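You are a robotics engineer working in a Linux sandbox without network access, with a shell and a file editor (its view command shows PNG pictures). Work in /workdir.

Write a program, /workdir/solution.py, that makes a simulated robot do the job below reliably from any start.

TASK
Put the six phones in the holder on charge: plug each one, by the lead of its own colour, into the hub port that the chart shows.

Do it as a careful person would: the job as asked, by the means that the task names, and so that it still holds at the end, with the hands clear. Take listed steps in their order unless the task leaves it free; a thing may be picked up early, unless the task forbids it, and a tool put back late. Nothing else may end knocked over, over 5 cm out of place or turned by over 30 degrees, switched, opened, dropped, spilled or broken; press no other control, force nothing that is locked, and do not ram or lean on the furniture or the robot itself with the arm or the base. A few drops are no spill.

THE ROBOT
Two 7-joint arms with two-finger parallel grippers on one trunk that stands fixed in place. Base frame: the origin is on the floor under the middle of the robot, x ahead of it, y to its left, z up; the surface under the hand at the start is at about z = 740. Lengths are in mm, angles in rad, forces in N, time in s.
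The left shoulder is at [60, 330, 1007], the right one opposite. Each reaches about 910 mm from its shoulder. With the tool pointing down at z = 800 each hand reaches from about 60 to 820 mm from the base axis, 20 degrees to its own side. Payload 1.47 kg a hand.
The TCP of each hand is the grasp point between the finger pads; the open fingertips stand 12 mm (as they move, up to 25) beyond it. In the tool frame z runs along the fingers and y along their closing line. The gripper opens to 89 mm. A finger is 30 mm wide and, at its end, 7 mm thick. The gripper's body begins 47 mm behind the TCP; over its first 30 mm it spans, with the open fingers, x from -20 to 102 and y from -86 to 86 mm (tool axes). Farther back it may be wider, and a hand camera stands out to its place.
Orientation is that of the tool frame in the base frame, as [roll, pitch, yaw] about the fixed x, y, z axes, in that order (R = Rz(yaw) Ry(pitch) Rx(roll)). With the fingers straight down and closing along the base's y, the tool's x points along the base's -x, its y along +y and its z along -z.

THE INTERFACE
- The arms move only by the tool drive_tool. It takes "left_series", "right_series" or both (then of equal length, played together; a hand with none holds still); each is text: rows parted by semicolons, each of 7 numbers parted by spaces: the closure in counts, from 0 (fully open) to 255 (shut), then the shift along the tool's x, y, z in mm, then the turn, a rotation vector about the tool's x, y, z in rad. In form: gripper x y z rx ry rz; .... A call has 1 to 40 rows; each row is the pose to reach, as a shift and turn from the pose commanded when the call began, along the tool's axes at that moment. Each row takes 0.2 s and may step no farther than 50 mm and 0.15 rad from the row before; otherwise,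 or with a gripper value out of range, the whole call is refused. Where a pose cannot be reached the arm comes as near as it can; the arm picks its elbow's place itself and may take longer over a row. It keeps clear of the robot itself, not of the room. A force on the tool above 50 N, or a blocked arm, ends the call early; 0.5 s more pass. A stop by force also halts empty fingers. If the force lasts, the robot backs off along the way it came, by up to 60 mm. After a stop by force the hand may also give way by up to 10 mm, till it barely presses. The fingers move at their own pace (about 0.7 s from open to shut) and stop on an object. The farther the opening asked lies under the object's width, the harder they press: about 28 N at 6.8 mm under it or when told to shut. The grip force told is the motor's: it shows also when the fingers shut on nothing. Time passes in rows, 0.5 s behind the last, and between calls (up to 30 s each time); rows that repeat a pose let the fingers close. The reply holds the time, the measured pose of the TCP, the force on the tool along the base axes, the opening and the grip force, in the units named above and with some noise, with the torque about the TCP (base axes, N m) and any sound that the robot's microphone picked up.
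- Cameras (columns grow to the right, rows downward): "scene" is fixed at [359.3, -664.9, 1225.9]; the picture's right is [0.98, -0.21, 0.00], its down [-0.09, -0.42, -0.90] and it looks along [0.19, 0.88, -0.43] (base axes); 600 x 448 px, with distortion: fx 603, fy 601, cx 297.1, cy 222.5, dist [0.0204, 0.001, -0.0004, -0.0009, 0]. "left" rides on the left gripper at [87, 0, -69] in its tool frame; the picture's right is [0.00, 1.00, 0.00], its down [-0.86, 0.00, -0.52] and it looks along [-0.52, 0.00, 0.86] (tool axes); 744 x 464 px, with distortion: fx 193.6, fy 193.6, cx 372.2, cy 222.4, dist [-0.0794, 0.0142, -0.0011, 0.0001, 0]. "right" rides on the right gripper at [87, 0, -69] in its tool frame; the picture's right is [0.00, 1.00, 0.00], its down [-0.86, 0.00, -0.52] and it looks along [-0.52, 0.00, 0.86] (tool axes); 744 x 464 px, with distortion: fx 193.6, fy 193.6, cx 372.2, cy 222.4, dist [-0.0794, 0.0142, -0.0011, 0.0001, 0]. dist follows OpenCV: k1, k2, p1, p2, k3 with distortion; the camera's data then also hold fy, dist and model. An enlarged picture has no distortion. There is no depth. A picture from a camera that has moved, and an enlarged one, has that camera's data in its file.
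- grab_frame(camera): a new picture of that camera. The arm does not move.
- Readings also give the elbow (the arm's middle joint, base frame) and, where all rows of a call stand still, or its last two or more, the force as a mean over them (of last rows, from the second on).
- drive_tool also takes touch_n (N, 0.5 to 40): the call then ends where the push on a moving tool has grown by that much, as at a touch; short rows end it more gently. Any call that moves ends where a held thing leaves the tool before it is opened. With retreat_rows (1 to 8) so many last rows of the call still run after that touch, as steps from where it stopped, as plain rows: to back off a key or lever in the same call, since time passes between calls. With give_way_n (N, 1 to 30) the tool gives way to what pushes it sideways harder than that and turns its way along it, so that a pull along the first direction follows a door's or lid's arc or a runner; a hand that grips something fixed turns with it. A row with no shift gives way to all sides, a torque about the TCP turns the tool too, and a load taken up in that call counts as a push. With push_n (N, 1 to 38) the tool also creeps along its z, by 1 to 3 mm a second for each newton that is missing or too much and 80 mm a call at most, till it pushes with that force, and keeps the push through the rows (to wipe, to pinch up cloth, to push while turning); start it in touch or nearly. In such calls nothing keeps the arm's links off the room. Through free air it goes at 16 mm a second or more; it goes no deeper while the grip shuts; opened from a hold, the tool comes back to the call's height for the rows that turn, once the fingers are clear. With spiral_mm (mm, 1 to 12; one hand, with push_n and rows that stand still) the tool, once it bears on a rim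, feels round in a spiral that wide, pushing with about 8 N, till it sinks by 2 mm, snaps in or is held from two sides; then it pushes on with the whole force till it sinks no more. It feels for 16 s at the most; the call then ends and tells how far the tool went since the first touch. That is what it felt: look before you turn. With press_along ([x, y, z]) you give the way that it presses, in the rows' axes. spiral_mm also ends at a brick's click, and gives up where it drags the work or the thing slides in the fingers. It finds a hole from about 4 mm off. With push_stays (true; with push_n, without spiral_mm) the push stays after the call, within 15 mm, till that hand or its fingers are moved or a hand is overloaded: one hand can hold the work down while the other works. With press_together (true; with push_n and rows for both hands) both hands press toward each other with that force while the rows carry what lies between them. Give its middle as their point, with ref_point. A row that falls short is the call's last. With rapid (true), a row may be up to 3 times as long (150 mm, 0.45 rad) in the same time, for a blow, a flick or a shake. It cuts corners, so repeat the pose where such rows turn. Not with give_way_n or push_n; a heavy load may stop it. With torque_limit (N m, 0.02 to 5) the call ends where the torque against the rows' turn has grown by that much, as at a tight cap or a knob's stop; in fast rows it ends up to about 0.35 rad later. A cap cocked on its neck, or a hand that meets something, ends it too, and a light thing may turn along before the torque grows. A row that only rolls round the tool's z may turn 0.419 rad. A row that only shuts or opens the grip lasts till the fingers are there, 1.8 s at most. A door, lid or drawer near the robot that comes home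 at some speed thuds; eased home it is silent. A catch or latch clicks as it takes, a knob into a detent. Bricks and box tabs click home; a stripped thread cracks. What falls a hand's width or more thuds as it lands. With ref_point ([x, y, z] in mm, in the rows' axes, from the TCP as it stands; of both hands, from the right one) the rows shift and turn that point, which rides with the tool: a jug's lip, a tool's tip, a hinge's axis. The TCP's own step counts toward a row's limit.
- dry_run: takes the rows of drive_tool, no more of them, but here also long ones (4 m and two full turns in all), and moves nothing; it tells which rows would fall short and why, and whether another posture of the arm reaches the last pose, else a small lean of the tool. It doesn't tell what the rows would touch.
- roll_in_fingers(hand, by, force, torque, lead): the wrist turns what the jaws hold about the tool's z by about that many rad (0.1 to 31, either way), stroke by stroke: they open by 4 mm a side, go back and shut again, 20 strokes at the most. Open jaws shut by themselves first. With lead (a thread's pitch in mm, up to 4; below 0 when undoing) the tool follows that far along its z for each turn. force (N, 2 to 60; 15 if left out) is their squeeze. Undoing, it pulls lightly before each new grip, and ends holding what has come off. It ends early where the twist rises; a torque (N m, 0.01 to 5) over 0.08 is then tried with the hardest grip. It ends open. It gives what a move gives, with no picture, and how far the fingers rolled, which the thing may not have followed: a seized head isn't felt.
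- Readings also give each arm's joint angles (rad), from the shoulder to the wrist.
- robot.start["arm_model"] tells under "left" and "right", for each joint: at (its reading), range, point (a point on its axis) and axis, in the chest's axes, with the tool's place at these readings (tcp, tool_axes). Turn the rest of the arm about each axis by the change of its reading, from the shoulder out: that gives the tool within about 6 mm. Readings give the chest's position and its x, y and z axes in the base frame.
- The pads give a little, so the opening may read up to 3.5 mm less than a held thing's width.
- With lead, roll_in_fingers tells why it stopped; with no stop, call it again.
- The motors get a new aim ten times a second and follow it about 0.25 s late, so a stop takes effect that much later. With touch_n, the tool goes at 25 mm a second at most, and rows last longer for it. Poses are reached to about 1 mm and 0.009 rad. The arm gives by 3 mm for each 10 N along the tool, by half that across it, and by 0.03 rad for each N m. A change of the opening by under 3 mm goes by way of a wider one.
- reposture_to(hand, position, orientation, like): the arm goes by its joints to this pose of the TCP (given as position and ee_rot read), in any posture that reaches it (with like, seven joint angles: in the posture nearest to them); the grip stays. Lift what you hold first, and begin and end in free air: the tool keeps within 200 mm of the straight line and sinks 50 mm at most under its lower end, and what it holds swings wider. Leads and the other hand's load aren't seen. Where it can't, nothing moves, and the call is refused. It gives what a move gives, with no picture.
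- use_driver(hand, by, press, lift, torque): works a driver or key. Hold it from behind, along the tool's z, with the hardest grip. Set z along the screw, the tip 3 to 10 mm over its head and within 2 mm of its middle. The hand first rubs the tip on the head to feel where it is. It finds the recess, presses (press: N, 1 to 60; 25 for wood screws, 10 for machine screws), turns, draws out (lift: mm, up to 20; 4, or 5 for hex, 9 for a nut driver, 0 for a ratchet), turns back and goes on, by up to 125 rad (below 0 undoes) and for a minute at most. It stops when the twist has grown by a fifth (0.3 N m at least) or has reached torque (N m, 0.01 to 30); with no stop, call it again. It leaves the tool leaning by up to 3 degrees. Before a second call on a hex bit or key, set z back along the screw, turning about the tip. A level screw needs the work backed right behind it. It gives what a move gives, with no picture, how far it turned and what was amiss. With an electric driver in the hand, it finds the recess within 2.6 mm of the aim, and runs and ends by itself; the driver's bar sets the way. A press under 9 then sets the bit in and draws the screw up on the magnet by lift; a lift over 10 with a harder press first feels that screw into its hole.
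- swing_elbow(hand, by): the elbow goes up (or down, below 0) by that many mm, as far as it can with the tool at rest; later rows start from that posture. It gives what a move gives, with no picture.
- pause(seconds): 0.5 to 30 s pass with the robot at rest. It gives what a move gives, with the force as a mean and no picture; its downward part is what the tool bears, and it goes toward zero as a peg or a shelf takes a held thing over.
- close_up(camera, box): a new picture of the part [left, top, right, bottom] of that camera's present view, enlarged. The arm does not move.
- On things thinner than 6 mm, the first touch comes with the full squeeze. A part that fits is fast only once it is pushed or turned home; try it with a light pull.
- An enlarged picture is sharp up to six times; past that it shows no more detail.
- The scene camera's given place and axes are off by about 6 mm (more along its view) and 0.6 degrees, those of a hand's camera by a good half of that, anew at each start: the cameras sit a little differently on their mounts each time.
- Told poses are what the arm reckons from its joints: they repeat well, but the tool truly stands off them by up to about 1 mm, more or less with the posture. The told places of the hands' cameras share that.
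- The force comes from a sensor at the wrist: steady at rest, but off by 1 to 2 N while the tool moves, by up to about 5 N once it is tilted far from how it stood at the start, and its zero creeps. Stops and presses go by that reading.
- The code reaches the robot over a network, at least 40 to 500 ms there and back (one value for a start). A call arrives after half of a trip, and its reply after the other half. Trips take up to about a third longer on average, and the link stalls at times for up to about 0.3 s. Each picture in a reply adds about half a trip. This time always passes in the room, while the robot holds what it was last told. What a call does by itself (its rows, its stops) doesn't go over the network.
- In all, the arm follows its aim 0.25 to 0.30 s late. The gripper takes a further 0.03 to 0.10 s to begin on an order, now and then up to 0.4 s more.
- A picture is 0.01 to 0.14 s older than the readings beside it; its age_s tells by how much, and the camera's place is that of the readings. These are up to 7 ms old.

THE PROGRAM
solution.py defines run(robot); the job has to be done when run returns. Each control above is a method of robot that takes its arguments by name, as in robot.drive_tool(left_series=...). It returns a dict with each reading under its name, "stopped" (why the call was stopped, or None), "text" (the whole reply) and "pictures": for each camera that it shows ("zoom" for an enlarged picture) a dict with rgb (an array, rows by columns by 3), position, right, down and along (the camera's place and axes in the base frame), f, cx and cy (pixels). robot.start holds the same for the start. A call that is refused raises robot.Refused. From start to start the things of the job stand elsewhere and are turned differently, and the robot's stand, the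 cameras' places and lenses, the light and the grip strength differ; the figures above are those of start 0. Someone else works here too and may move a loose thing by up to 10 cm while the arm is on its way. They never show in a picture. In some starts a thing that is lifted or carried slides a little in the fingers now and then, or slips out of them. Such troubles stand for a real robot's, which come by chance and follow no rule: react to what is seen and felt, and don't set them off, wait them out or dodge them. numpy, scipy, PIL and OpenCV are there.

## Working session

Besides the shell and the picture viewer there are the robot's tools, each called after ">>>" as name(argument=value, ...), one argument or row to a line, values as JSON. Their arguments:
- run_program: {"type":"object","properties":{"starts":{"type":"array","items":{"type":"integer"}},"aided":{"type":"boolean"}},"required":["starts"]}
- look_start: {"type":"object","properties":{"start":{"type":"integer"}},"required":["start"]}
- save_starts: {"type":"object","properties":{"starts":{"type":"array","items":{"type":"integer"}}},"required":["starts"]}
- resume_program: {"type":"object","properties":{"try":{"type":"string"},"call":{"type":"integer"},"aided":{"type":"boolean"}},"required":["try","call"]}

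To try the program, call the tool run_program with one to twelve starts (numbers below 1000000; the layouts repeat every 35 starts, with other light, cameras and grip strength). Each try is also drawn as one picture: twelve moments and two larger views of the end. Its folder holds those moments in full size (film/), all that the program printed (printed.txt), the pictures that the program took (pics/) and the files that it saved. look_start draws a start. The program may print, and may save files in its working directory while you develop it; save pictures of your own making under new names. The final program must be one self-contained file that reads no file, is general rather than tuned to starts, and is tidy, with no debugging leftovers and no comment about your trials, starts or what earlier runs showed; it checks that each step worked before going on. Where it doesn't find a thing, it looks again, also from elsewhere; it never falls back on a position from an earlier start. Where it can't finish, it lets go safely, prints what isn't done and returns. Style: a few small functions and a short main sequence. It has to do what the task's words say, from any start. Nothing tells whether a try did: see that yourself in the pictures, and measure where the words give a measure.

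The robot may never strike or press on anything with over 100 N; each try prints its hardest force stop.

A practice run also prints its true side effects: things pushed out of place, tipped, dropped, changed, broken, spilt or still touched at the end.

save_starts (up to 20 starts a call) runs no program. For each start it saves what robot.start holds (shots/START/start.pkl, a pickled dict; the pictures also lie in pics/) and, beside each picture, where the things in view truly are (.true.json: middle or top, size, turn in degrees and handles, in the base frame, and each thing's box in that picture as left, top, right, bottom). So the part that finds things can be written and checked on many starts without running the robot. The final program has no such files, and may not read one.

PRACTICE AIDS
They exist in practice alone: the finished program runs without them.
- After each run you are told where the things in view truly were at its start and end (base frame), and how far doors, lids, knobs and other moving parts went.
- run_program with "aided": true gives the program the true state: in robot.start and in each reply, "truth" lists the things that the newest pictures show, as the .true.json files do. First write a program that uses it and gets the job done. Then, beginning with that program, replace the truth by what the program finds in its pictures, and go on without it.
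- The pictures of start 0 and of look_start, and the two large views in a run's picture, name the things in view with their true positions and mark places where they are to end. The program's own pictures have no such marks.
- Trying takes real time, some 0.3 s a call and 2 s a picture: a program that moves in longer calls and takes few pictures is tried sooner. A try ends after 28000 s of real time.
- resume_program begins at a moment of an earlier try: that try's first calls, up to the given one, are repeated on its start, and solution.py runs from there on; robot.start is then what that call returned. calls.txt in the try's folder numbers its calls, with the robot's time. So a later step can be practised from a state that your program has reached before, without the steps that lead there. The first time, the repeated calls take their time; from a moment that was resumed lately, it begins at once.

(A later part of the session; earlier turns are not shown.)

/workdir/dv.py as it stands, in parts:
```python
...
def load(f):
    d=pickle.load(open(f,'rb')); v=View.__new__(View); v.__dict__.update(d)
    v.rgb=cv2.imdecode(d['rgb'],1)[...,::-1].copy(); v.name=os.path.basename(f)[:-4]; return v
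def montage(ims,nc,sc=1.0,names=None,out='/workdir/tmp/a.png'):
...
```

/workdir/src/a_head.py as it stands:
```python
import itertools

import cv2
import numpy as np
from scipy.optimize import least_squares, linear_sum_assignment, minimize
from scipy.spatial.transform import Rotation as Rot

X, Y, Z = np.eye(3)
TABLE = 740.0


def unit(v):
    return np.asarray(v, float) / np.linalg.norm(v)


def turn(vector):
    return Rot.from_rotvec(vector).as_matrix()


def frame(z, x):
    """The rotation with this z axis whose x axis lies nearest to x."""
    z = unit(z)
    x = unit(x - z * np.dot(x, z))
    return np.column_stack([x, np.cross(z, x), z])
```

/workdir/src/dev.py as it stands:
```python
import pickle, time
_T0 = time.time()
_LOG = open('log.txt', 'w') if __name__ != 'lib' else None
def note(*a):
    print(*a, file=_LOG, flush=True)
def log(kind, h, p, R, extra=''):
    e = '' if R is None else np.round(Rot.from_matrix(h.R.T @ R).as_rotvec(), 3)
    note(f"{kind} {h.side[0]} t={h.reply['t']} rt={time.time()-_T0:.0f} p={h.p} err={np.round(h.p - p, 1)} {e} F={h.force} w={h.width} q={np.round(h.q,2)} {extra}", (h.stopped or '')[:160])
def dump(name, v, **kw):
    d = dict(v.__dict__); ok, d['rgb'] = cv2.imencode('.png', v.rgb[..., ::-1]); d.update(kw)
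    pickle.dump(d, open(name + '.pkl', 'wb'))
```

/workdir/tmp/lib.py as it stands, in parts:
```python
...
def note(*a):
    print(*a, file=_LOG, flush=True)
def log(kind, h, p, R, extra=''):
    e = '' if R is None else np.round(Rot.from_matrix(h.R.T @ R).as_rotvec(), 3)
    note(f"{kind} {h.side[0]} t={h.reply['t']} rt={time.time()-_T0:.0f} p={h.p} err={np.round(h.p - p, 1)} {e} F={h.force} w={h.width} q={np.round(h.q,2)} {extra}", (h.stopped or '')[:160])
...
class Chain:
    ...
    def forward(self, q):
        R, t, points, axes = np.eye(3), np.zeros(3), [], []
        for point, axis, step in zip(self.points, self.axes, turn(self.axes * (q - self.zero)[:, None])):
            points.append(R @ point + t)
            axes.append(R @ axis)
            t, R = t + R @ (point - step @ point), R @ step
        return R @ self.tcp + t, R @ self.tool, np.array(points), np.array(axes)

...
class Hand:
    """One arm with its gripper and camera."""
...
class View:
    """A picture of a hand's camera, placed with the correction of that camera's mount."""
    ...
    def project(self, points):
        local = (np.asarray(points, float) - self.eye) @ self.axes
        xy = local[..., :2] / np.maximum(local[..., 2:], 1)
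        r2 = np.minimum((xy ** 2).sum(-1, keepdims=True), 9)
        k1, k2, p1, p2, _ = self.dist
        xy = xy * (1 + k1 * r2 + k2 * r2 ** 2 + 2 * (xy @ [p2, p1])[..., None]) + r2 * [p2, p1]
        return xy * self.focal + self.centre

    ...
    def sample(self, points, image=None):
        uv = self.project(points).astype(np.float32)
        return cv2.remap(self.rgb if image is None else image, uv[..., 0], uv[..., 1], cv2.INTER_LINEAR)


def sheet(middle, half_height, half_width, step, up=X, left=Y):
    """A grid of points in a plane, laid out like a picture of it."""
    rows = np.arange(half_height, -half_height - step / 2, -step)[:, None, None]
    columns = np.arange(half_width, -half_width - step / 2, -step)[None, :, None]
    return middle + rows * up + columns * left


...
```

View /workdir/tmp/a.png

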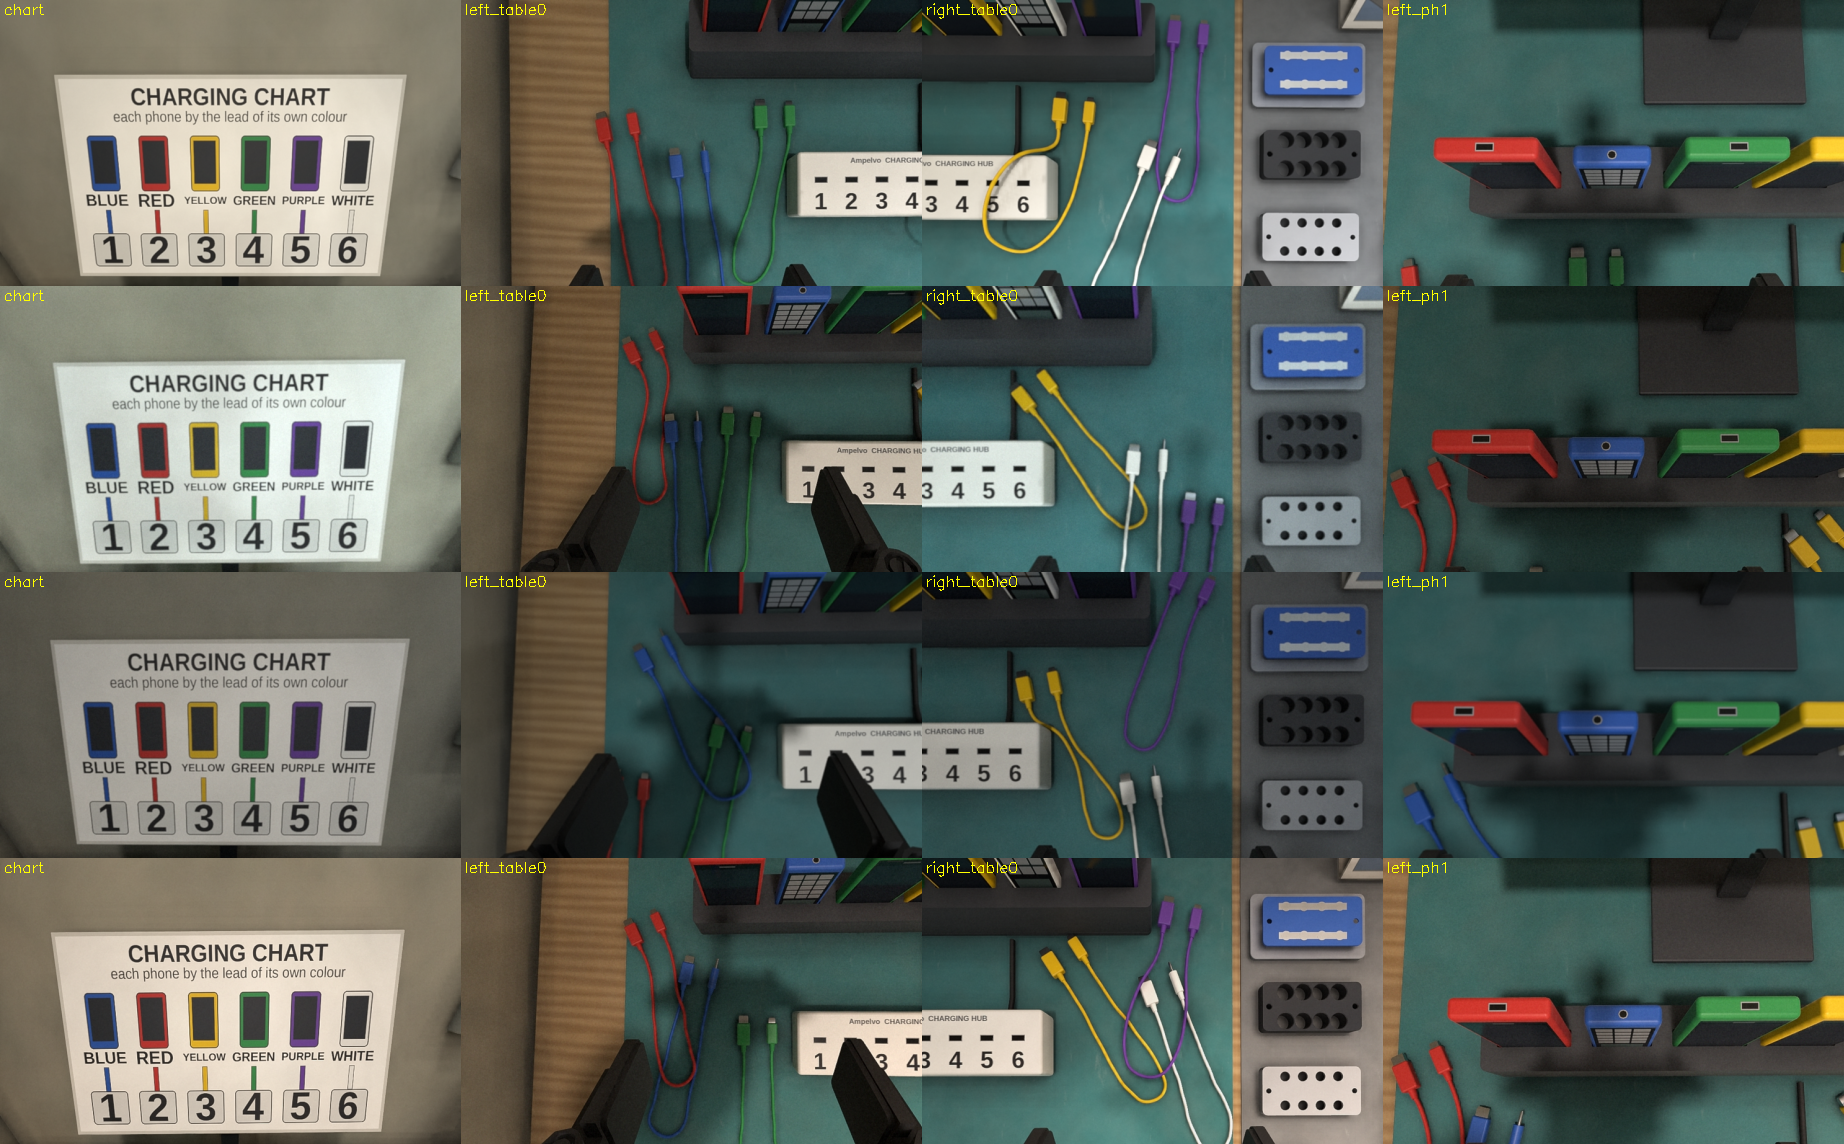

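```bash
cd /workdir; grep -c blocked runs/00[78]*/log.txt runs/007*/printed.txt; head -3 runs/008_start29/log.txt | cut -c1-250; grep -h blocked runs/008*/log.txt | cut -c1-220; ls runs/008_start29/film; python3 - <<'E'
from dv import *
class Rb: pass
rb=Rb(); rb.start=pickle.load(open('shots/29/start.pkl','rb'))
print(rb.start['text'])
h=Hand(rb,'left')
for q in ([1.15,0.33,-1.7,1.93,0.8,1.72,1.73],[0.87,-0.32,-0.67,2.4,-0.09,0.95,1.48]):
    p,R,pts,_=h.chain.forward(np.array(q)); print(p,pts[[3,4,6]],p+R@[87,0,-69])
E
```

```text
runs/008_start12/log.txt:0
runs/008_start16/log.txt:5
runs/008_start2/log.txt:4
runs/008_start20/log.txt:10
runs/008_start22/log.txt:7
runs/008_start29/log.txt:4
runs/008_start4/log.txt:7
runs/008_start8/log.txt:6
runs/007_start0/printed.txt:0
runs/007_start14/printed.txt:0
repo l t=1.9 rt=2 p=[ 480.7  359.  1027.2] err=[ 6.6 -7.1 -4.4] [ 0.058 -0.08   0.099] F=[ 0.3  1.6 -0.5] w=88.8 q=[ 1.15  0.33 -1.7   1.93  0.8   1.72  1.73] [ 0.   -0.17  0.03  0.02 -0.05 -0.05 -0.06] stopped (left hand): the arm was blocked; the c
repo l t=2.9 rt=2 p=[ 479.2  357.7 1023.3] err=[29.8 -9.7  2.3] [ 0.014 -0.091  0.83 ] F=[-0.1  1.5 -0.6] w=88.8 q=[ 1.14  0.31 -1.68  1.93  0.79  1.71  1.69] [-0.45 -0.49  0.59  0.14 -0.29 -0.23 -0.62] stopped (left hand): the arm was blocked; the c
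repo l t=4.0 rt=3 p=[ 476.3  357.6 1013.1] err=[ 76.3 -12.4  13.1] [0.117 0.835 2.255] F=[ 0.  -0.5 -0.2] w=88.8 q=[ 1.09  0.3  -1.62  1.94  0.77  1.7   1.64] [-1.22 -0.84  1.62  0.52 -0.76 -0.59 -1.77] stopped (left hand): the arm was blocked; the c
repo l t=79.4 rt=91 p=[424.6 294.  956.7] err=[ 1.5 59.  21. ] [0.017 0.14  0.045] F=[0.2 0.1 0.3] w=88.9 q=[ 0.15 -0.48  0.08  2.59 -0.31  0.87  0.39] [ 0.16  0.02  0.01  0.08 -0.18 -0.14  0.28] stopped (left hand): the
repo l t=81.4 rt=93 p=[433.3 286.7 953.6] err=[-13.8 186.7  81.6] [-0.229  0.274 -0.071] F=[ 0.3 -0.1  0.1] w=88.9 q=[ 0.08 -0.46  0.17  2.59 -0.3   0.82  0.42] [ 0.47  0.37 -0.16 -0.01 -0.7  -0.49  1.04] stopped (left h
repo l t=83.3 rt=96 p=[438.1 242.2 935.1] err=[-3.6 15.   4.5] [-0.148  0.102 -0.086] F=[0.4 0.2 0.3] w=88.9 q=[ 0.18 -0.46  0.09  2.7  -0.12  0.56  0.36] [ 0.06 -0.02 -0.06  0.1   0.18 -0.23 -0.08] stopped (left hand): 
repo l t=85.3 rt=98 p=[441.  234.7 935.6] err=[-8.9 66.5 28.8] [-0.261  0.242 -0.131] F=[0.3 0.2 0. ] w=88.9 q=[ 0.11 -0.46  0.17  2.71 -0.01  0.52  0.3 ] [ 0.4   0.17 -0.18  0.17  0.43 -0.67 -0.13] stopped (left hand): 
repo l t=99.7 rt=117 p=[547.9 201.1 948.3] err=[ 90.8 -58.9  26.3] [-0.036 -0.055 -0.013] F=[0.1 0.  0.1] w=88.9 q=[ 0.43 -0.13 -0.17  2.45 -0.7   0.31  0.86] [ 0.02 -0.32 -0.17  0.34 -0.02 -0.01 -0.12] stopped (left han
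repo l t=86.0 rt=111 p=[556.4 408.7 922.6] err=[-0.9 -5.4  2.6] [-0.001 -0.002 -0.008] F=[-0.1  0.  -0.3] w=88.9 q=[ 1.39 -0.28 -1.51  2.27 -0.5   0.64 -2.75] [ 0.02  0.01 -0.03  0.    0.01 -0.02 -0.01] stopped (left han
move l t=87.9 rt=112 p=[555.8 414.7 881.8] err=[-1.6  0.6 55.5] [ 0.01  -0.005 -0.01 ] F=[-0.1  0.2 -0.3] w=39.5 q=[ 1.68 -0.24 -1.85  2.31 -0.5   0.51 -2.76] {} stopped in row 3 (left hand): the arm was blocked (forearm
move l t=89.2 rt=115 p=[555.8 414.6 917.3] err=[ 0.  -0.1 -2.7]  F=[ 0.1  0.  -0.1] w=39.5 q=[ 1.4  -0.28 -1.54  2.28 -0.52  0.62 -2.75] {} stopped in row 1 (left hand): the arm was blocked (forearm on something outside)
move l t=92.8 rt=119 p=[564.5 377.3 853.2] err=[ 1.1 -0.8 26.9] [ 0.014  0.007 -0.017] F=[ 0.   0.1 -0.2] w=39.5 q=[ 1.99 -0.28 -2.09  2.32 -0.65  0.45 -2.56] {} stopped in row 3 (left hand): the arm was blocked; the com
repo l t=62.6 rt=75 p=[425.  284.8 953.5] err=[ 2.6 51.8 17.7] [0.007 0.12  0.047] F=[0.2 0.  0.1] w=88.9 q=[ 0.17 -0.48  0.09  2.6  -0.34  0.84  0.44] [ 0.15  0.02  0.01  0.06 -0.16 -0.12  0.23] stopped (left hand): the
repo l t=63.8 rt=76 p=[432.  278.9 950.3] err=[-13.1 182.9  78.3] [-0.227  0.26  -0.069] F=[ 0.  -0.2  0.2] w=88.9 q=[ 0.18 -0.45  0.09  2.6  -0.36  0.81  0.49] [ 0.38  0.36 -0.09 -0.03 -0.64 -0.48  0.98] stopped (left h
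repo l t=66.3 rt=80 p=[432.  263.9 944. ] err=[-7.6 43.1 17.1] [-0.321  0.145 -0.16 ] F=[0.2 0.1 0.6] w=88.9 q=[ 0.1  -0.46  0.18  2.63 -0.25  0.73  0.42] [ 0.21 -0.01 -0.22  0.18  0.26 -0.4  -0.08] stopped (left hand): 
repo l t=67.7 rt=81 p=[439.3 205.5 925. ] err=[-8.6 43.  20.7] [-0.248  0.245 -0.178] F=[ 0.4 -0.1  0.5] w=88.9 q=[ 0.22 -0.41  0.13  2.7  -0.07  0.48  0.36] [ 0.35  0.12 -0.19  0.18  0.46 -0.63 -0.17] stopped (left hand
repo l t=69.5 rt=83 p=[442.5 200.1 927.6] err=[-13.6  95.8  45.8] [-0.153  0.445 -0.094] F=[0.3 0.  0.5] w=88.9 q=[ 0.14 -0.41  0.22  2.7   0.04  0.46  0.29] [ 0.73  0.49 -0.25  0.08  0.74 -1.09 -0.25] stopped (left hand
repo l t=82.4 rt=99 p=[545.9 196.6 947.7] err=[ 90.8 -59.4  25.7] [-0.031 -0.056 -0.022] F=[-0.2 -0.1  0.9] w=88.9 q=[ 0.44 -0.13 -0.18  2.45 -0.71  0.31  0.87] [ 0.01 -0.32 -0.15  0.34 -0.02 -0.   -0.11] stopped (left h
repo l t=131.9 rt=154 p=[550.3 183.4 925.2] err=[1.9 1.3 5.1] [ 0.038  0.012 -0.008] F=[ 0.1 -0.5  0.2] w=39.6 q=[ 1.92 -0.21 -1.59  2.25 -0.47  0.62 -2.72] [ 0.02 -0.05 -0.02  0.   -0.01  0.   -0.  ] stopped (left hand)
move l t=133.9 rt=155 p=[551.  186.7 885.5] err=[ 2.6  4.6 59.2] [ 0.031 -0.002 -0.004] F=[0.1 0.1 0. ] w=39.6 q=[ 2.23 -0.24 -1.93  2.28 -0.53  0.54 -2.68] {} stopped in row 3 (left hand): the arm was blocked; the comma
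repo l t=136.6 rt=159 p=[541.9 197.  928.3] err=[ 66.2 -81.4 -36.8] [ 0.004  0.158 -1.467] F=[-0.1  0.   0.1] w=88.9 q=[ 1.78 -0.22 -1.47  2.26 -0.41  0.67 -2.59] [-0.88 -0.18  0.7   0.13  0.2   0.21  1.15] stopped (left
repo l t=137.9 rt=160 p=[538.2 198.4 929.8] err=[ 138.2 -171.6  -70.2] [-0.231 -0.082 -3.061] F=[-0.2 -0.2  0. ] w=88.9 q=[ 1.74 -0.22 -1.43  2.26 -0.38  0.69 -2.52] [-1.86 -0.32  1.43  0.21  0.39  0.43  2.39] stopped (l
repo l t=77.9 rt=89 p=[425.2 279.7 951.6] err=[ 2.8 43.8 15.9] [0.003 0.1   0.04 ] F=[0.5 0.2 0.7] w=88.8 q=[ 0.18 -0.48  0.09  2.62 -0.36  0.82  0.46] [ 0.13  0.02  0.    0.05 -0.14 -0.1   0.2 ] stopped (left hand): the
repo l t=79.2 rt=91 p=[433.1 274.6 948.8] err=[-12.  172.6  76.8] [-0.231  0.238 -0.077] F=[0.3 0.6 0.7] w=88.8 q=[ 0.18 -0.45  0.1   2.61 -0.39  0.78  0.52] [ 0.35  0.35 -0.09 -0.02 -0.61 -0.46  0.94] stopped (left hand
repo l t=82.4 rt=94 p=[433.  260.4 940.9] err=[-8.4 41.3 14.5] [-0.315  0.138 -0.164] F=[0.  0.1 0.5] w=88.8 q=[ 0.11 -0.46  0.18  2.65 -0.27  0.7   0.44] [ 0.2  -0.01 -0.21  0.16  0.26 -0.4  -0.08] stopped (left hand): 
repo l t=84.8 rt=97 p=[442.3 204.  925.5] err=[-6.7 40.6 21.5] [-0.232  0.231 -0.17 ] F=[-0.5  0.6  0.3] w=88.8 q=[ 0.15 -0.42  0.2   2.71  0.01  0.45  0.32] [ 0.41  0.13 -0.26  0.17  0.37 -0.61 -0.11] stopped (left hand
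repo l t=100.7 rt=114 p=[550.1 201.9 950.3] err=[ 95.  -60.1  28.3] [-0.038 -0.056 -0.019] F=[-0.2  0.8  0.6] w=88.8 q=[ 0.44 -0.13 -0.18  2.44 -0.69  0.32  0.85] [ 0.01 -0.33 -0.16  0.35 -0.03 -0.01 -0.11] stopped (left
repo l t=160.8 rt=171 p=[509.2 220.6 947.7] err=[ 38.3 -47.7 -17.3] [-0.057  0.014 -0.747] F=[-0.1  0.1  0.3] w=88.8 q=[ 0.49 -0.15 -0.22  2.33 -0.14  0.74 -2.  ] [-0.24 -0.14  0.14  0.07  0.06  0.13  0.61] stopped (left
repo l t=163.0 rt=173 p=[508.7 210.9 944.7] err=[ 108.7 -159.1  -55.3] [-0.126 -0.056 -2.264] F=[-0.3  0.3  0.7] w=88.8 q=[ 0.49 -0.13 -0.2   2.31 -0.13  0.76 -1.9 ] [-0.61 -0.41  0.2   0.16  0.14  0.35  1.77] stopped (l
repo l t=1.9 rt=2 p=[ 480.7  359.  1027.2] err=[ 6.6 -7.1 -4.4] [ 0.058 -0.08   0.099] F=[ 0.3  1.6 -0.5] w=88.8 q=[ 1.15  0.33 -1.7   1.93  0.8   1.72  1.73] [ 0.   -0.17  0.03  0.02 -0.05 -0.05 -0.06] stopped (left han
repo l t=2.9 rt=2 p=[ 479.2  357.7 1023.3] err=[29.8 -9.7  2.3] [ 0.014 -0.091  0.83 ] F=[-0.1  1.5 -0.6] w=88.8 q=[ 1.14  0.31 -1.68  1.93  0.79  1.71  1.69] [-0.45 -0.49  0.59  0.14 -0.29 -0.23 -0.62] stopped (left han
repo l t=4.0 rt=3 p=[ 476.3  357.6 1013.1] err=[ 76.3 -12.4  13.1] [0.117 0.835 2.255] F=[ 0.  -0.5 -0.2] w=88.8 q=[ 1.09  0.3  -1.62  1.94  0.77  1.7   1.64] [-1.22 -0.84  1.62  0.52 -0.76 -0.59 -1.77] stopped (left han
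repo l t=56.9 rt=72 p=[444.5 242.2 939.3] err=[29.2 38.7 32.2] [-0.125  0.343  0.595] F=[-0.3 -0.3 -0.2] w=88.8 q=[ 0.87 -0.32 -0.67  2.4  -0.09  0.95  1.48] [-0.21 -0.09  0.42  0.3  -0.41 -0.32 -0.07] stopped (left hand
repo l t=55.8 rt=69 p=[423.8 309.5 962.5] err=[-1.5 76.6 26.8] [0.036 0.169 0.063] F=[ 0.1 -0.2  0.1] w=88.9 q=[ 0.11 -0.48  0.06  2.57 -0.26  0.9   0.31] [ 0.21  0.04  0.03  0.09 -0.23 -0.18  0.35] stopped (left hand): 
repo l t=56.8 rt=71 p=[430.8 304.8 959.9] err=[-20.3 208.8  87.9] [-0.211  0.315 -0.057] F=[ 0.1  0.  -0.1] w=88.9 q=[ 0.13 -0.46  0.06  2.57 -0.3   0.87  0.36] [ 0.43  0.39 -0.06 -0.01 -0.7  -0.54  1.1 ] stopped (left h
repo l t=59.2 rt=74 p=[432.2 284.1 950.7] err=[-8.6 44.  16.3] [-0.29   0.18  -0.127] F=[-0.2 -0.6 -0.4] w=88.9 q=[ 0.05 -0.47  0.15  2.61 -0.17  0.78  0.3 ] [ 0.22 -0.04 -0.2   0.19  0.23 -0.4  -0.05] stopped (left hand
repo l t=61.3 rt=75 p=[445.2 218.3 929.9] err=[-5.4 42.9 20.6] [-0.196  0.251 -0.145] F=[ 0.6 -0.1 -0.3] w=88.9 q=[ 0.11 -0.42  0.19  2.7   0.12  0.48  0.18] [ 0.43  0.1  -0.26  0.19  0.3  -0.6  -0.05] stopped (left hand
repo l t=74.1 rt=92 p=[548.9 201.  948.4] err=[ 87.8 -55.   26.4] [-0.03  -0.06  -0.016] F=[ 0.1 -0.1 -0.4] w=88.9 q=[ 0.43 -0.13 -0.18  2.45 -0.7   0.3   0.86] [ 0.02 -0.3  -0.15  0.32 -0.01 -0.   -0.11] stopped (left h
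repo l t=117.9 rt=145 p=[521.2 238.6 953.6] err=[ 14.8 -12.9 -11.3] [ 0.    -0.006  0.175] F=[ 0.3  0.1 -0.1] w=88.9 q=[ 0.74 -0.09 -0.64  2.21  0.28  0.89  1.52] [-0.17 -0.06  0.15  0.03 -0.02  0.03 -0.18] stopped (left
repo l t=119.8 rt=146 p=[523.5 227.9 950.9] err=[ 123.5 -142.1  -49.1] [0.202 0.216 1.52 ] F=[ 0.3 -0.1 -0.2] w=88.9 q=[ 0.75 -0.05 -0.62  2.18  0.28  0.91  1.47] [-0.87 -0.49  0.63  0.28 -0.27  0.21 -1.6 ] stopped (left
repo l t=55.0 rt=71 p=[423.8 280.7 952.8] err=[ 2.6 46.7 17. ] [-0.001  0.109  0.039] F=[-0.5  0.4 -0.3] w=88.9 q=[ 0.18 -0.48  0.09  2.61 -0.35  0.84  0.46] [ 0.14  0.02  0.    0.06 -0.14 -0.11  0.21] stopped (left hand
repo l t=56.8 rt=73 p=[430.8 275.7 951.9] err=[-12.3 177.7  79.9] [-0.232  0.241 -0.081] F=[-0.2  0.3 -0.4] w=88.9 q=[ 0.12 -0.47  0.16  2.62 -0.34  0.79  0.47] [ 0.44  0.37 -0.16 -0.03 -0.66 -0.46  1.  ] stopped (left h
repo l t=59.3 rt=76 p=[432.8 233.6 932.6] err=[-5.6 14.8  4.1] [-0.167  0.092 -0.102] F=[-0.4  0.1 -0.4] w=88.9 q=[ 0.12 -0.48  0.18  2.72 -0.09  0.54  0.37] [ 0.15 -0.01 -0.16  0.1   0.13 -0.23 -0.04] stopped (left hand
repo l t=61.3 rt=79 p=[440.  194.3 923.9] err=[-6.4 32.5 18.5] [-0.166  0.192 -0.121] F=[-0.9  0.2  0. ] w=88.9 q=[ 0.17 -0.43  0.21  2.76  0.13  0.35  0.26] [ 0.37  0.14 -0.23  0.13  0.27 -0.52 -0.07] stopped (left hand
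repo l t=73.3 rt=95 p=[548.5 198.6 950.9] err=[ 95.4 -59.4  28.9] [-0.045 -0.068 -0.017] F=[-1.2  0.4 -0.5] w=88.9 q=[ 0.44 -0.13 -0.17  2.44 -0.74  0.32  0.91] [ 0.02 -0.33 -0.16  0.35  0.01 -0.01 -0.14] stopped (left h
repo l t=119.2 rt=147 p=[462.5 305.7 986.8] err=[ 62.5 -64.3 -13.2] [-0.037 -0.004 -0.855] F=[-0.5  0.3 -0.5] w=88.9 q=[-0.04 -0.32  0.11  2.34 -0.    1.01 -0.78] [-0.09 -0.21 -0.11  0.13  0.02  0.11  0.65] stopped (left
00_0s.png
01_13s.png
02_26s.png
03_37s.png
04_48s.png
05_60s.png
06_77s.png
07_90s.png
08_102s.png
09_116s.png
10_129s.png
11_139s.png
t: 0.0
left_position: [499.0, 365.1, 1042.2]
left_ee_rot: [3.141, 0.0, -3.141]
left_force: [0.0, 0.0, 0.0]
left_wrist_torque: [0.0, 0.0, 0.0]
left_width: 88.8
left_grip_force: 0.0
left_joint angles: [1.203, 1.141, -2.059, 1.874, 0.991, 1.857, 2.274]
left_elbow: [196.0, 107.9, 1151.0]
right_position: [457.9, -66.0, 1022.5]
right_ee_rot: [3.142, -0.002, -3.141]
right_force: [0.0, 0.0, 0.0]
right_wrist_torque: [0.0, 0.0, 0.0]
right_width: 88.8
right_grip_force: 0.1
right_joint angles: [0.494, -0.002, 0.091, 1.883, 0.002, 1.262, -2.557]
right_elbow: [103.1, -301.0, 1300.0]
chest position: [-0.1, -0.1, 1006.9]
chest axes: [[1.0, 0.0004, 0.0], [-0.0004, 1.0, 0.0], [0.0, 0.0, 1.0]]
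[ 479.84  356.7  1025.24] [[ 143.52  270.36 1286.27]
 [ 434.57  464.39 1255.52]
 [ 487.23  445.37 1145.75]] [ 416.65  444.5  1050.28]
[444.17 242.81 938.39] [[  50.38  391.46 1297.99]
 [ 366.38  295.07 1179.  ]
 [ 441.39  262.31 1086.89]] [473.73 332.52 996.77]
```

View /workdir/runs/008_start29/film.png

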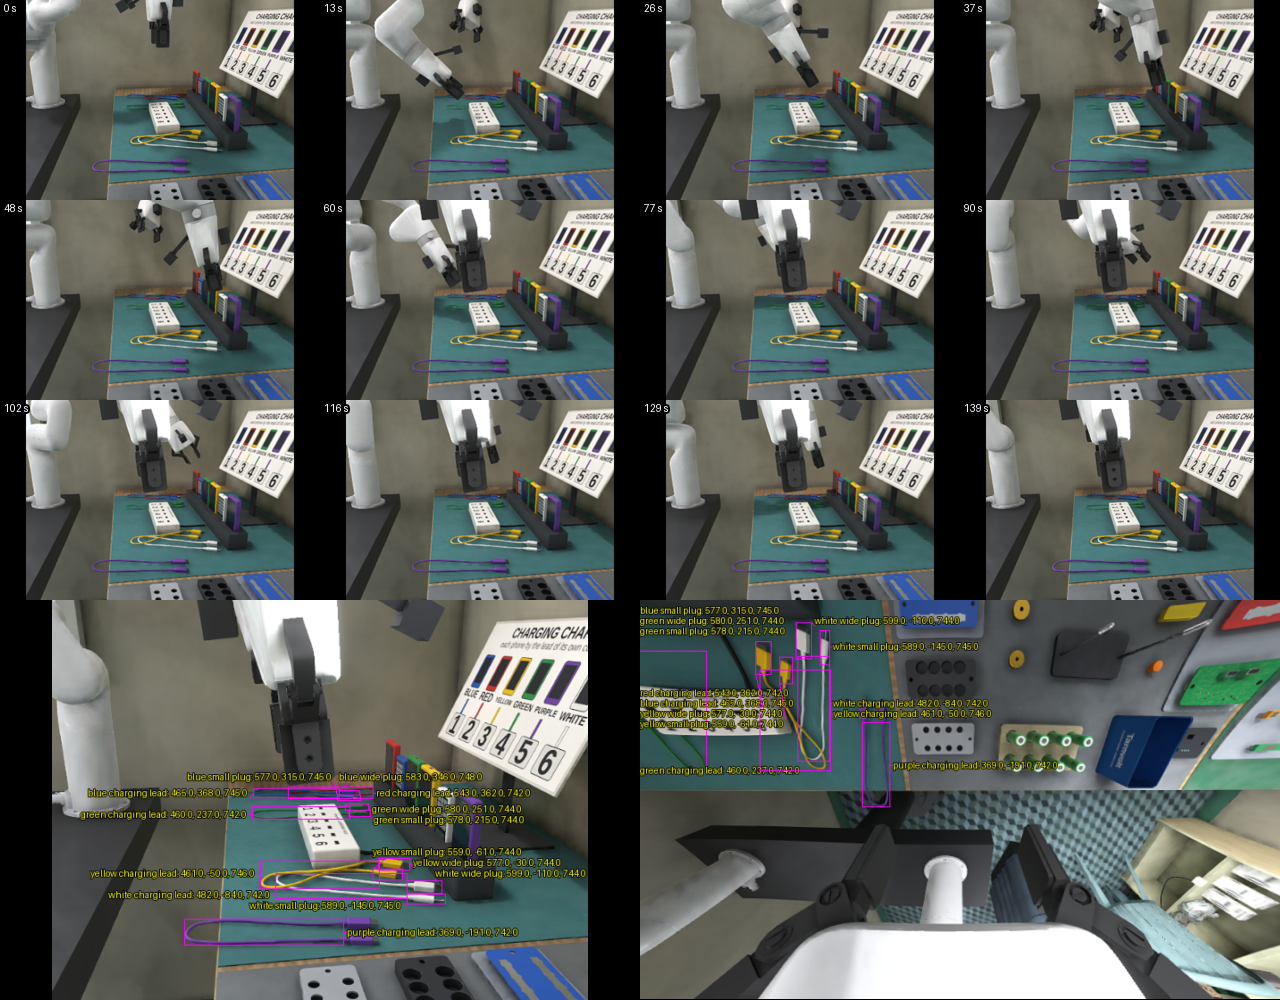

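```bash
cd /workdir; python3 - <<'E'
from dv import *
import re
class Rb: pass
for s in (2,4,8,12,16,20,22,29):
    rb=Rb(); rb.start=pickle.load(open(f'shots/{s}/start.pkl','rb')); h=Hand(rb,'left')
    v=load(f'runs/008_start{s}/left_table0.pkl'); hub=v.hub
    g=sheet(np.array([hub[0]+50,hub[1]+440,740]),40,60,1.0); im=v.sample(g).astype(float).mean(0); d=np.abs(im[3:]-im[:-3]).sum(1)
    edge=g[0,np.argmax(d)+1,1]-hub[1]
    print('start',s,hub,'table edge',edge)
    last=None;free=[]
    for l in open(f'runs/008_start{s}/log.txt'):
        m=re.search(r'^\w+ l .* q=\[([^\]]*)\]',l)
        if not m: continue
        q=np.array(m.group(1).split(),float); p,R,pts,ax=h.chain.forward(q)
        row=np.r_[pts[3,1]-hub[1],ax[3,1],pts[5,1]-hub[1],ax[5,1],pts[3,[0,2]]]
        if 'blocked' in l:
            if last is None or abs(row-last).max()>15: print('   B',row)
            last=row
        else: free.append(row)
    free=np.array(free); print('   free max elbow',free[np.argmax(free[:,0]+100*abs(free[:,1]))],'wrist',free[np.argmax(free[:,2]+80*abs(free[:,3]))])
E
```

```text
start 2 [496.  80. 776.] table edge 455.0
   B [ 335.96    0.95  330.36    0.98   97.42 1289.47]
   B [ 327.61    0.96  336.      0.98  119.17 1288.16]
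   B [ 337.08    0.95  336.16    0.97   98.09 1289.03]
   B [ 328.18    0.96  308.7     0.91  144.67 1281.38]
   free max elbow [ 313.98    0.98  299.4     0.97  107.97 1293.68] wrist [ 313.98    0.98  299.4     0.97  107.97 1293.68]
start 4 [550.  26. 776.] table edge 457.0
   B [ 310.71    0.99  259.05    0.93  -28.8  1290.92]
   B [ 302.19    0.96  227.95    0.98  -13.22 1295.38]
   B [ 307.16    0.97  227.8     0.64   75.79 1304.06]
   B [ 316.77    0.99  276.89    0.96   92.51 1302.44]
   B [ 307.36    0.99  260.99    0.97  101.15 1301.61]
   free max elbow [ 329.83    1.    318.76    1.    151.62 1288.84] wrist [ 291.95    0.99  336.42    0.99  -45.08 1285.12]
start 8 [542.  28. 776.] table edge 462.0
   B [ 313.24    0.97  232.96    0.85  -28.36 1291.11]
   B [ 303.94    0.93  212.73    0.96  -16.26 1294.81]
   B [ 304.38    0.96  219.08    0.6    75.8  1304.31]
   B [ 294.52    1.    275.39    1.     17.61 1301.61]
   free max elbow [ 346.54    0.88  229.52   -0.88  292.95 1186.9 ] wrist [ 289.32    0.99  331.12    0.99  -44.86 1285.38]
start 12 [496.  82. 776.] table edge 451.0
   free max elbow [ 269.95    0.94  170.63    0.73  -66.35 1275.77] wrist [ 205.51    0.97  293.1     0.9   105.05 1298.19]
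start 16 [546.  30. 776.] table edge 449.0
   B [ 308.9     0.98  239.92    0.88  -28.76 1291.  ]
   B [ 302.32    0.97  220.37    0.64   75.57 1304.18]
   free max elbow [ 311.02    0.99  275.49    0.92  184.14 1277.16] wrist [ 286.06    0.99  331.42    0.99  -44.96 1285.25]
start 20 [544.  26. 776.] table edge 470.0
   B [ 314.52    0.97  237.      0.86  -28.55 1290.92]
   B [ 312.56    0.94  218.28    0.92   -8.98 1296.35]
   B [ 307.04    0.97  224.8     0.63   75.87 1304.1 ]
   B [ 344.54    0.93  212.07    0.8   130.49 1293.22]
   B [ 343.3     0.93  218.35    0.78  152.43 1287.08]
   B [ 350.84    0.93  222.3     0.84  123.23 1293.96]
   free max elbow [ 342.05    0.93  211.18    0.82  128.97 1293.93] wrist [ 291.49    0.99  333.28    0.99  -44.97 1285.18]
start 22 [544.  32. 776.] table edge 442.0
   B [ 309.13    0.97  229.24    0.84  -28.52 1291.03]
   B [ 300.76    0.97  218.13    0.64   75.79 1304.21]
   free max elbow [ 297.45    1.    294.08    0.98  207.01 1265.68] wrist [ 285.22    0.99  327.01    0.99  -45.02 1285.3 ]
start 29 [494.  82. 776.] table edge 453.0
   B [ 188.36    0.8   382.39    0.63  143.52 1286.27]
   B [ 309.46    0.96  213.07    0.96   50.38 1297.99]
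   free max elbow [ 339.42    0.94  287.2     0.91  220.5  1240.14] wrist [ 288.71    0.98  330.79    0.85   86.33 1300.57]
```

View /workdir/shots/34/pics/000_scene.png

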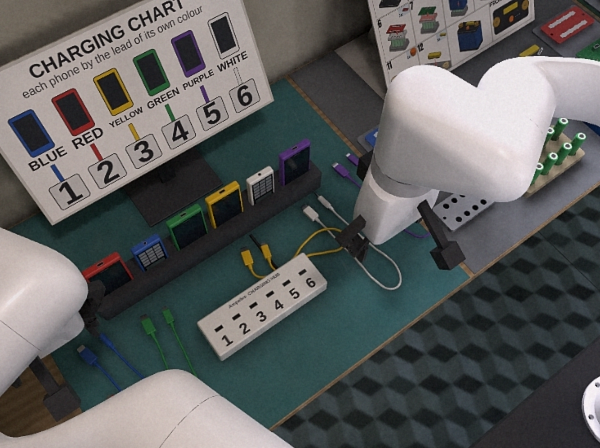

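```bash
cd /workdir
python3 - <<'E'
from dv import *
class Rb: pass
ims=[]
for s,cam in ((6,'scene'),(8,'scene'),(22,'scene'),(34,'scene'),(14,'scene'),(25,'scene')):
    rb=Rb(); rb.start=pickle.load(open(f'shots/{s}/start.pkl','rb'))
    for side in ('left','right'):
        h=Hand(rb,side)
        if side=='left': v=View(rb.start['pictures'][cam],h); im=v.rgb.copy()
        p,R,pts,ax=h.chain.forward(h.q)
        S=[(pts[3],50,(255,0,0)),(pts[3]+90*ax[3],50,(0,255,0)),(pts[5],45,(255,0,0)),(pts[5]+60*ax[5],45,(0,255,0)),(pts[5]-60*ax[5],45,(0,0,255)),(p-R[:,2]*247,45,(255,0,255)),(p-R[:,2]*247+60*ax[5],45,(255,255,0)),(p-R[:,2]*160,42,(255,0,255)),(p+R@[87,0,-69],20,(0,255,255)),(p+R@[-45,0,-105],25,(0,255,255))]
        for c,r,col in S:
            d=(c-v.eye)@v.axes[:,2]
            if d>100: cv2.circle(im,tuple(int(x) for x in v.project(c)),int(r*v.focal[0]/d),col,1)
    ims.append(im)
montage(ims,3,1.0)
E
```

```text
(no output)
```

View /workdir/tmp/a.png

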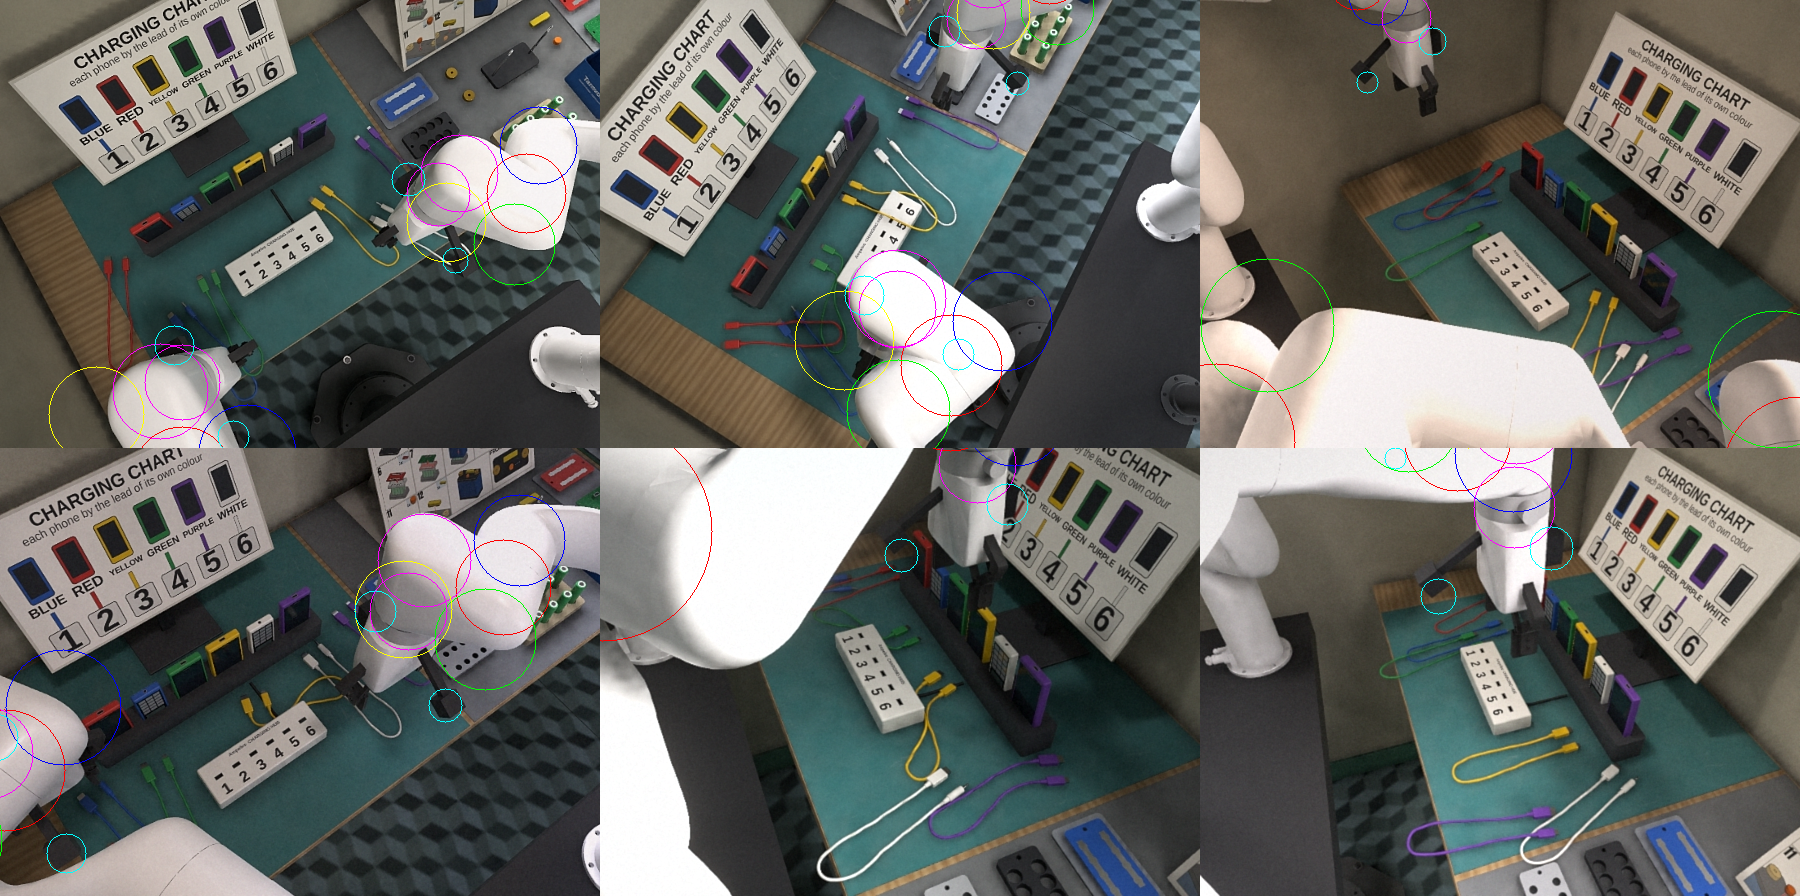

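```bash
cd /workdir; ls; ls src runs; nproc; free -g
```

```text
base.py
dv.py
ex.py
geo.py
kin.py
mk.sh
mm.py
mont.py
pics
runs
shots
solution.py
src
start0
tmp
runs:
002_start1
004_start0
005_start0
006_start0
007_start0
007_start14
008_start12
008_start16
008_start2
008_start20
008_start22
008_start29
008_start4
008_start8

src:
a_head.py
b_arm.py
c_view.py
d_hub.py
dev.py
2
               total        used        free      shared  buff/cache   available
Mem:               3           0           3           0           0           3
Swap:              0           0           0
```

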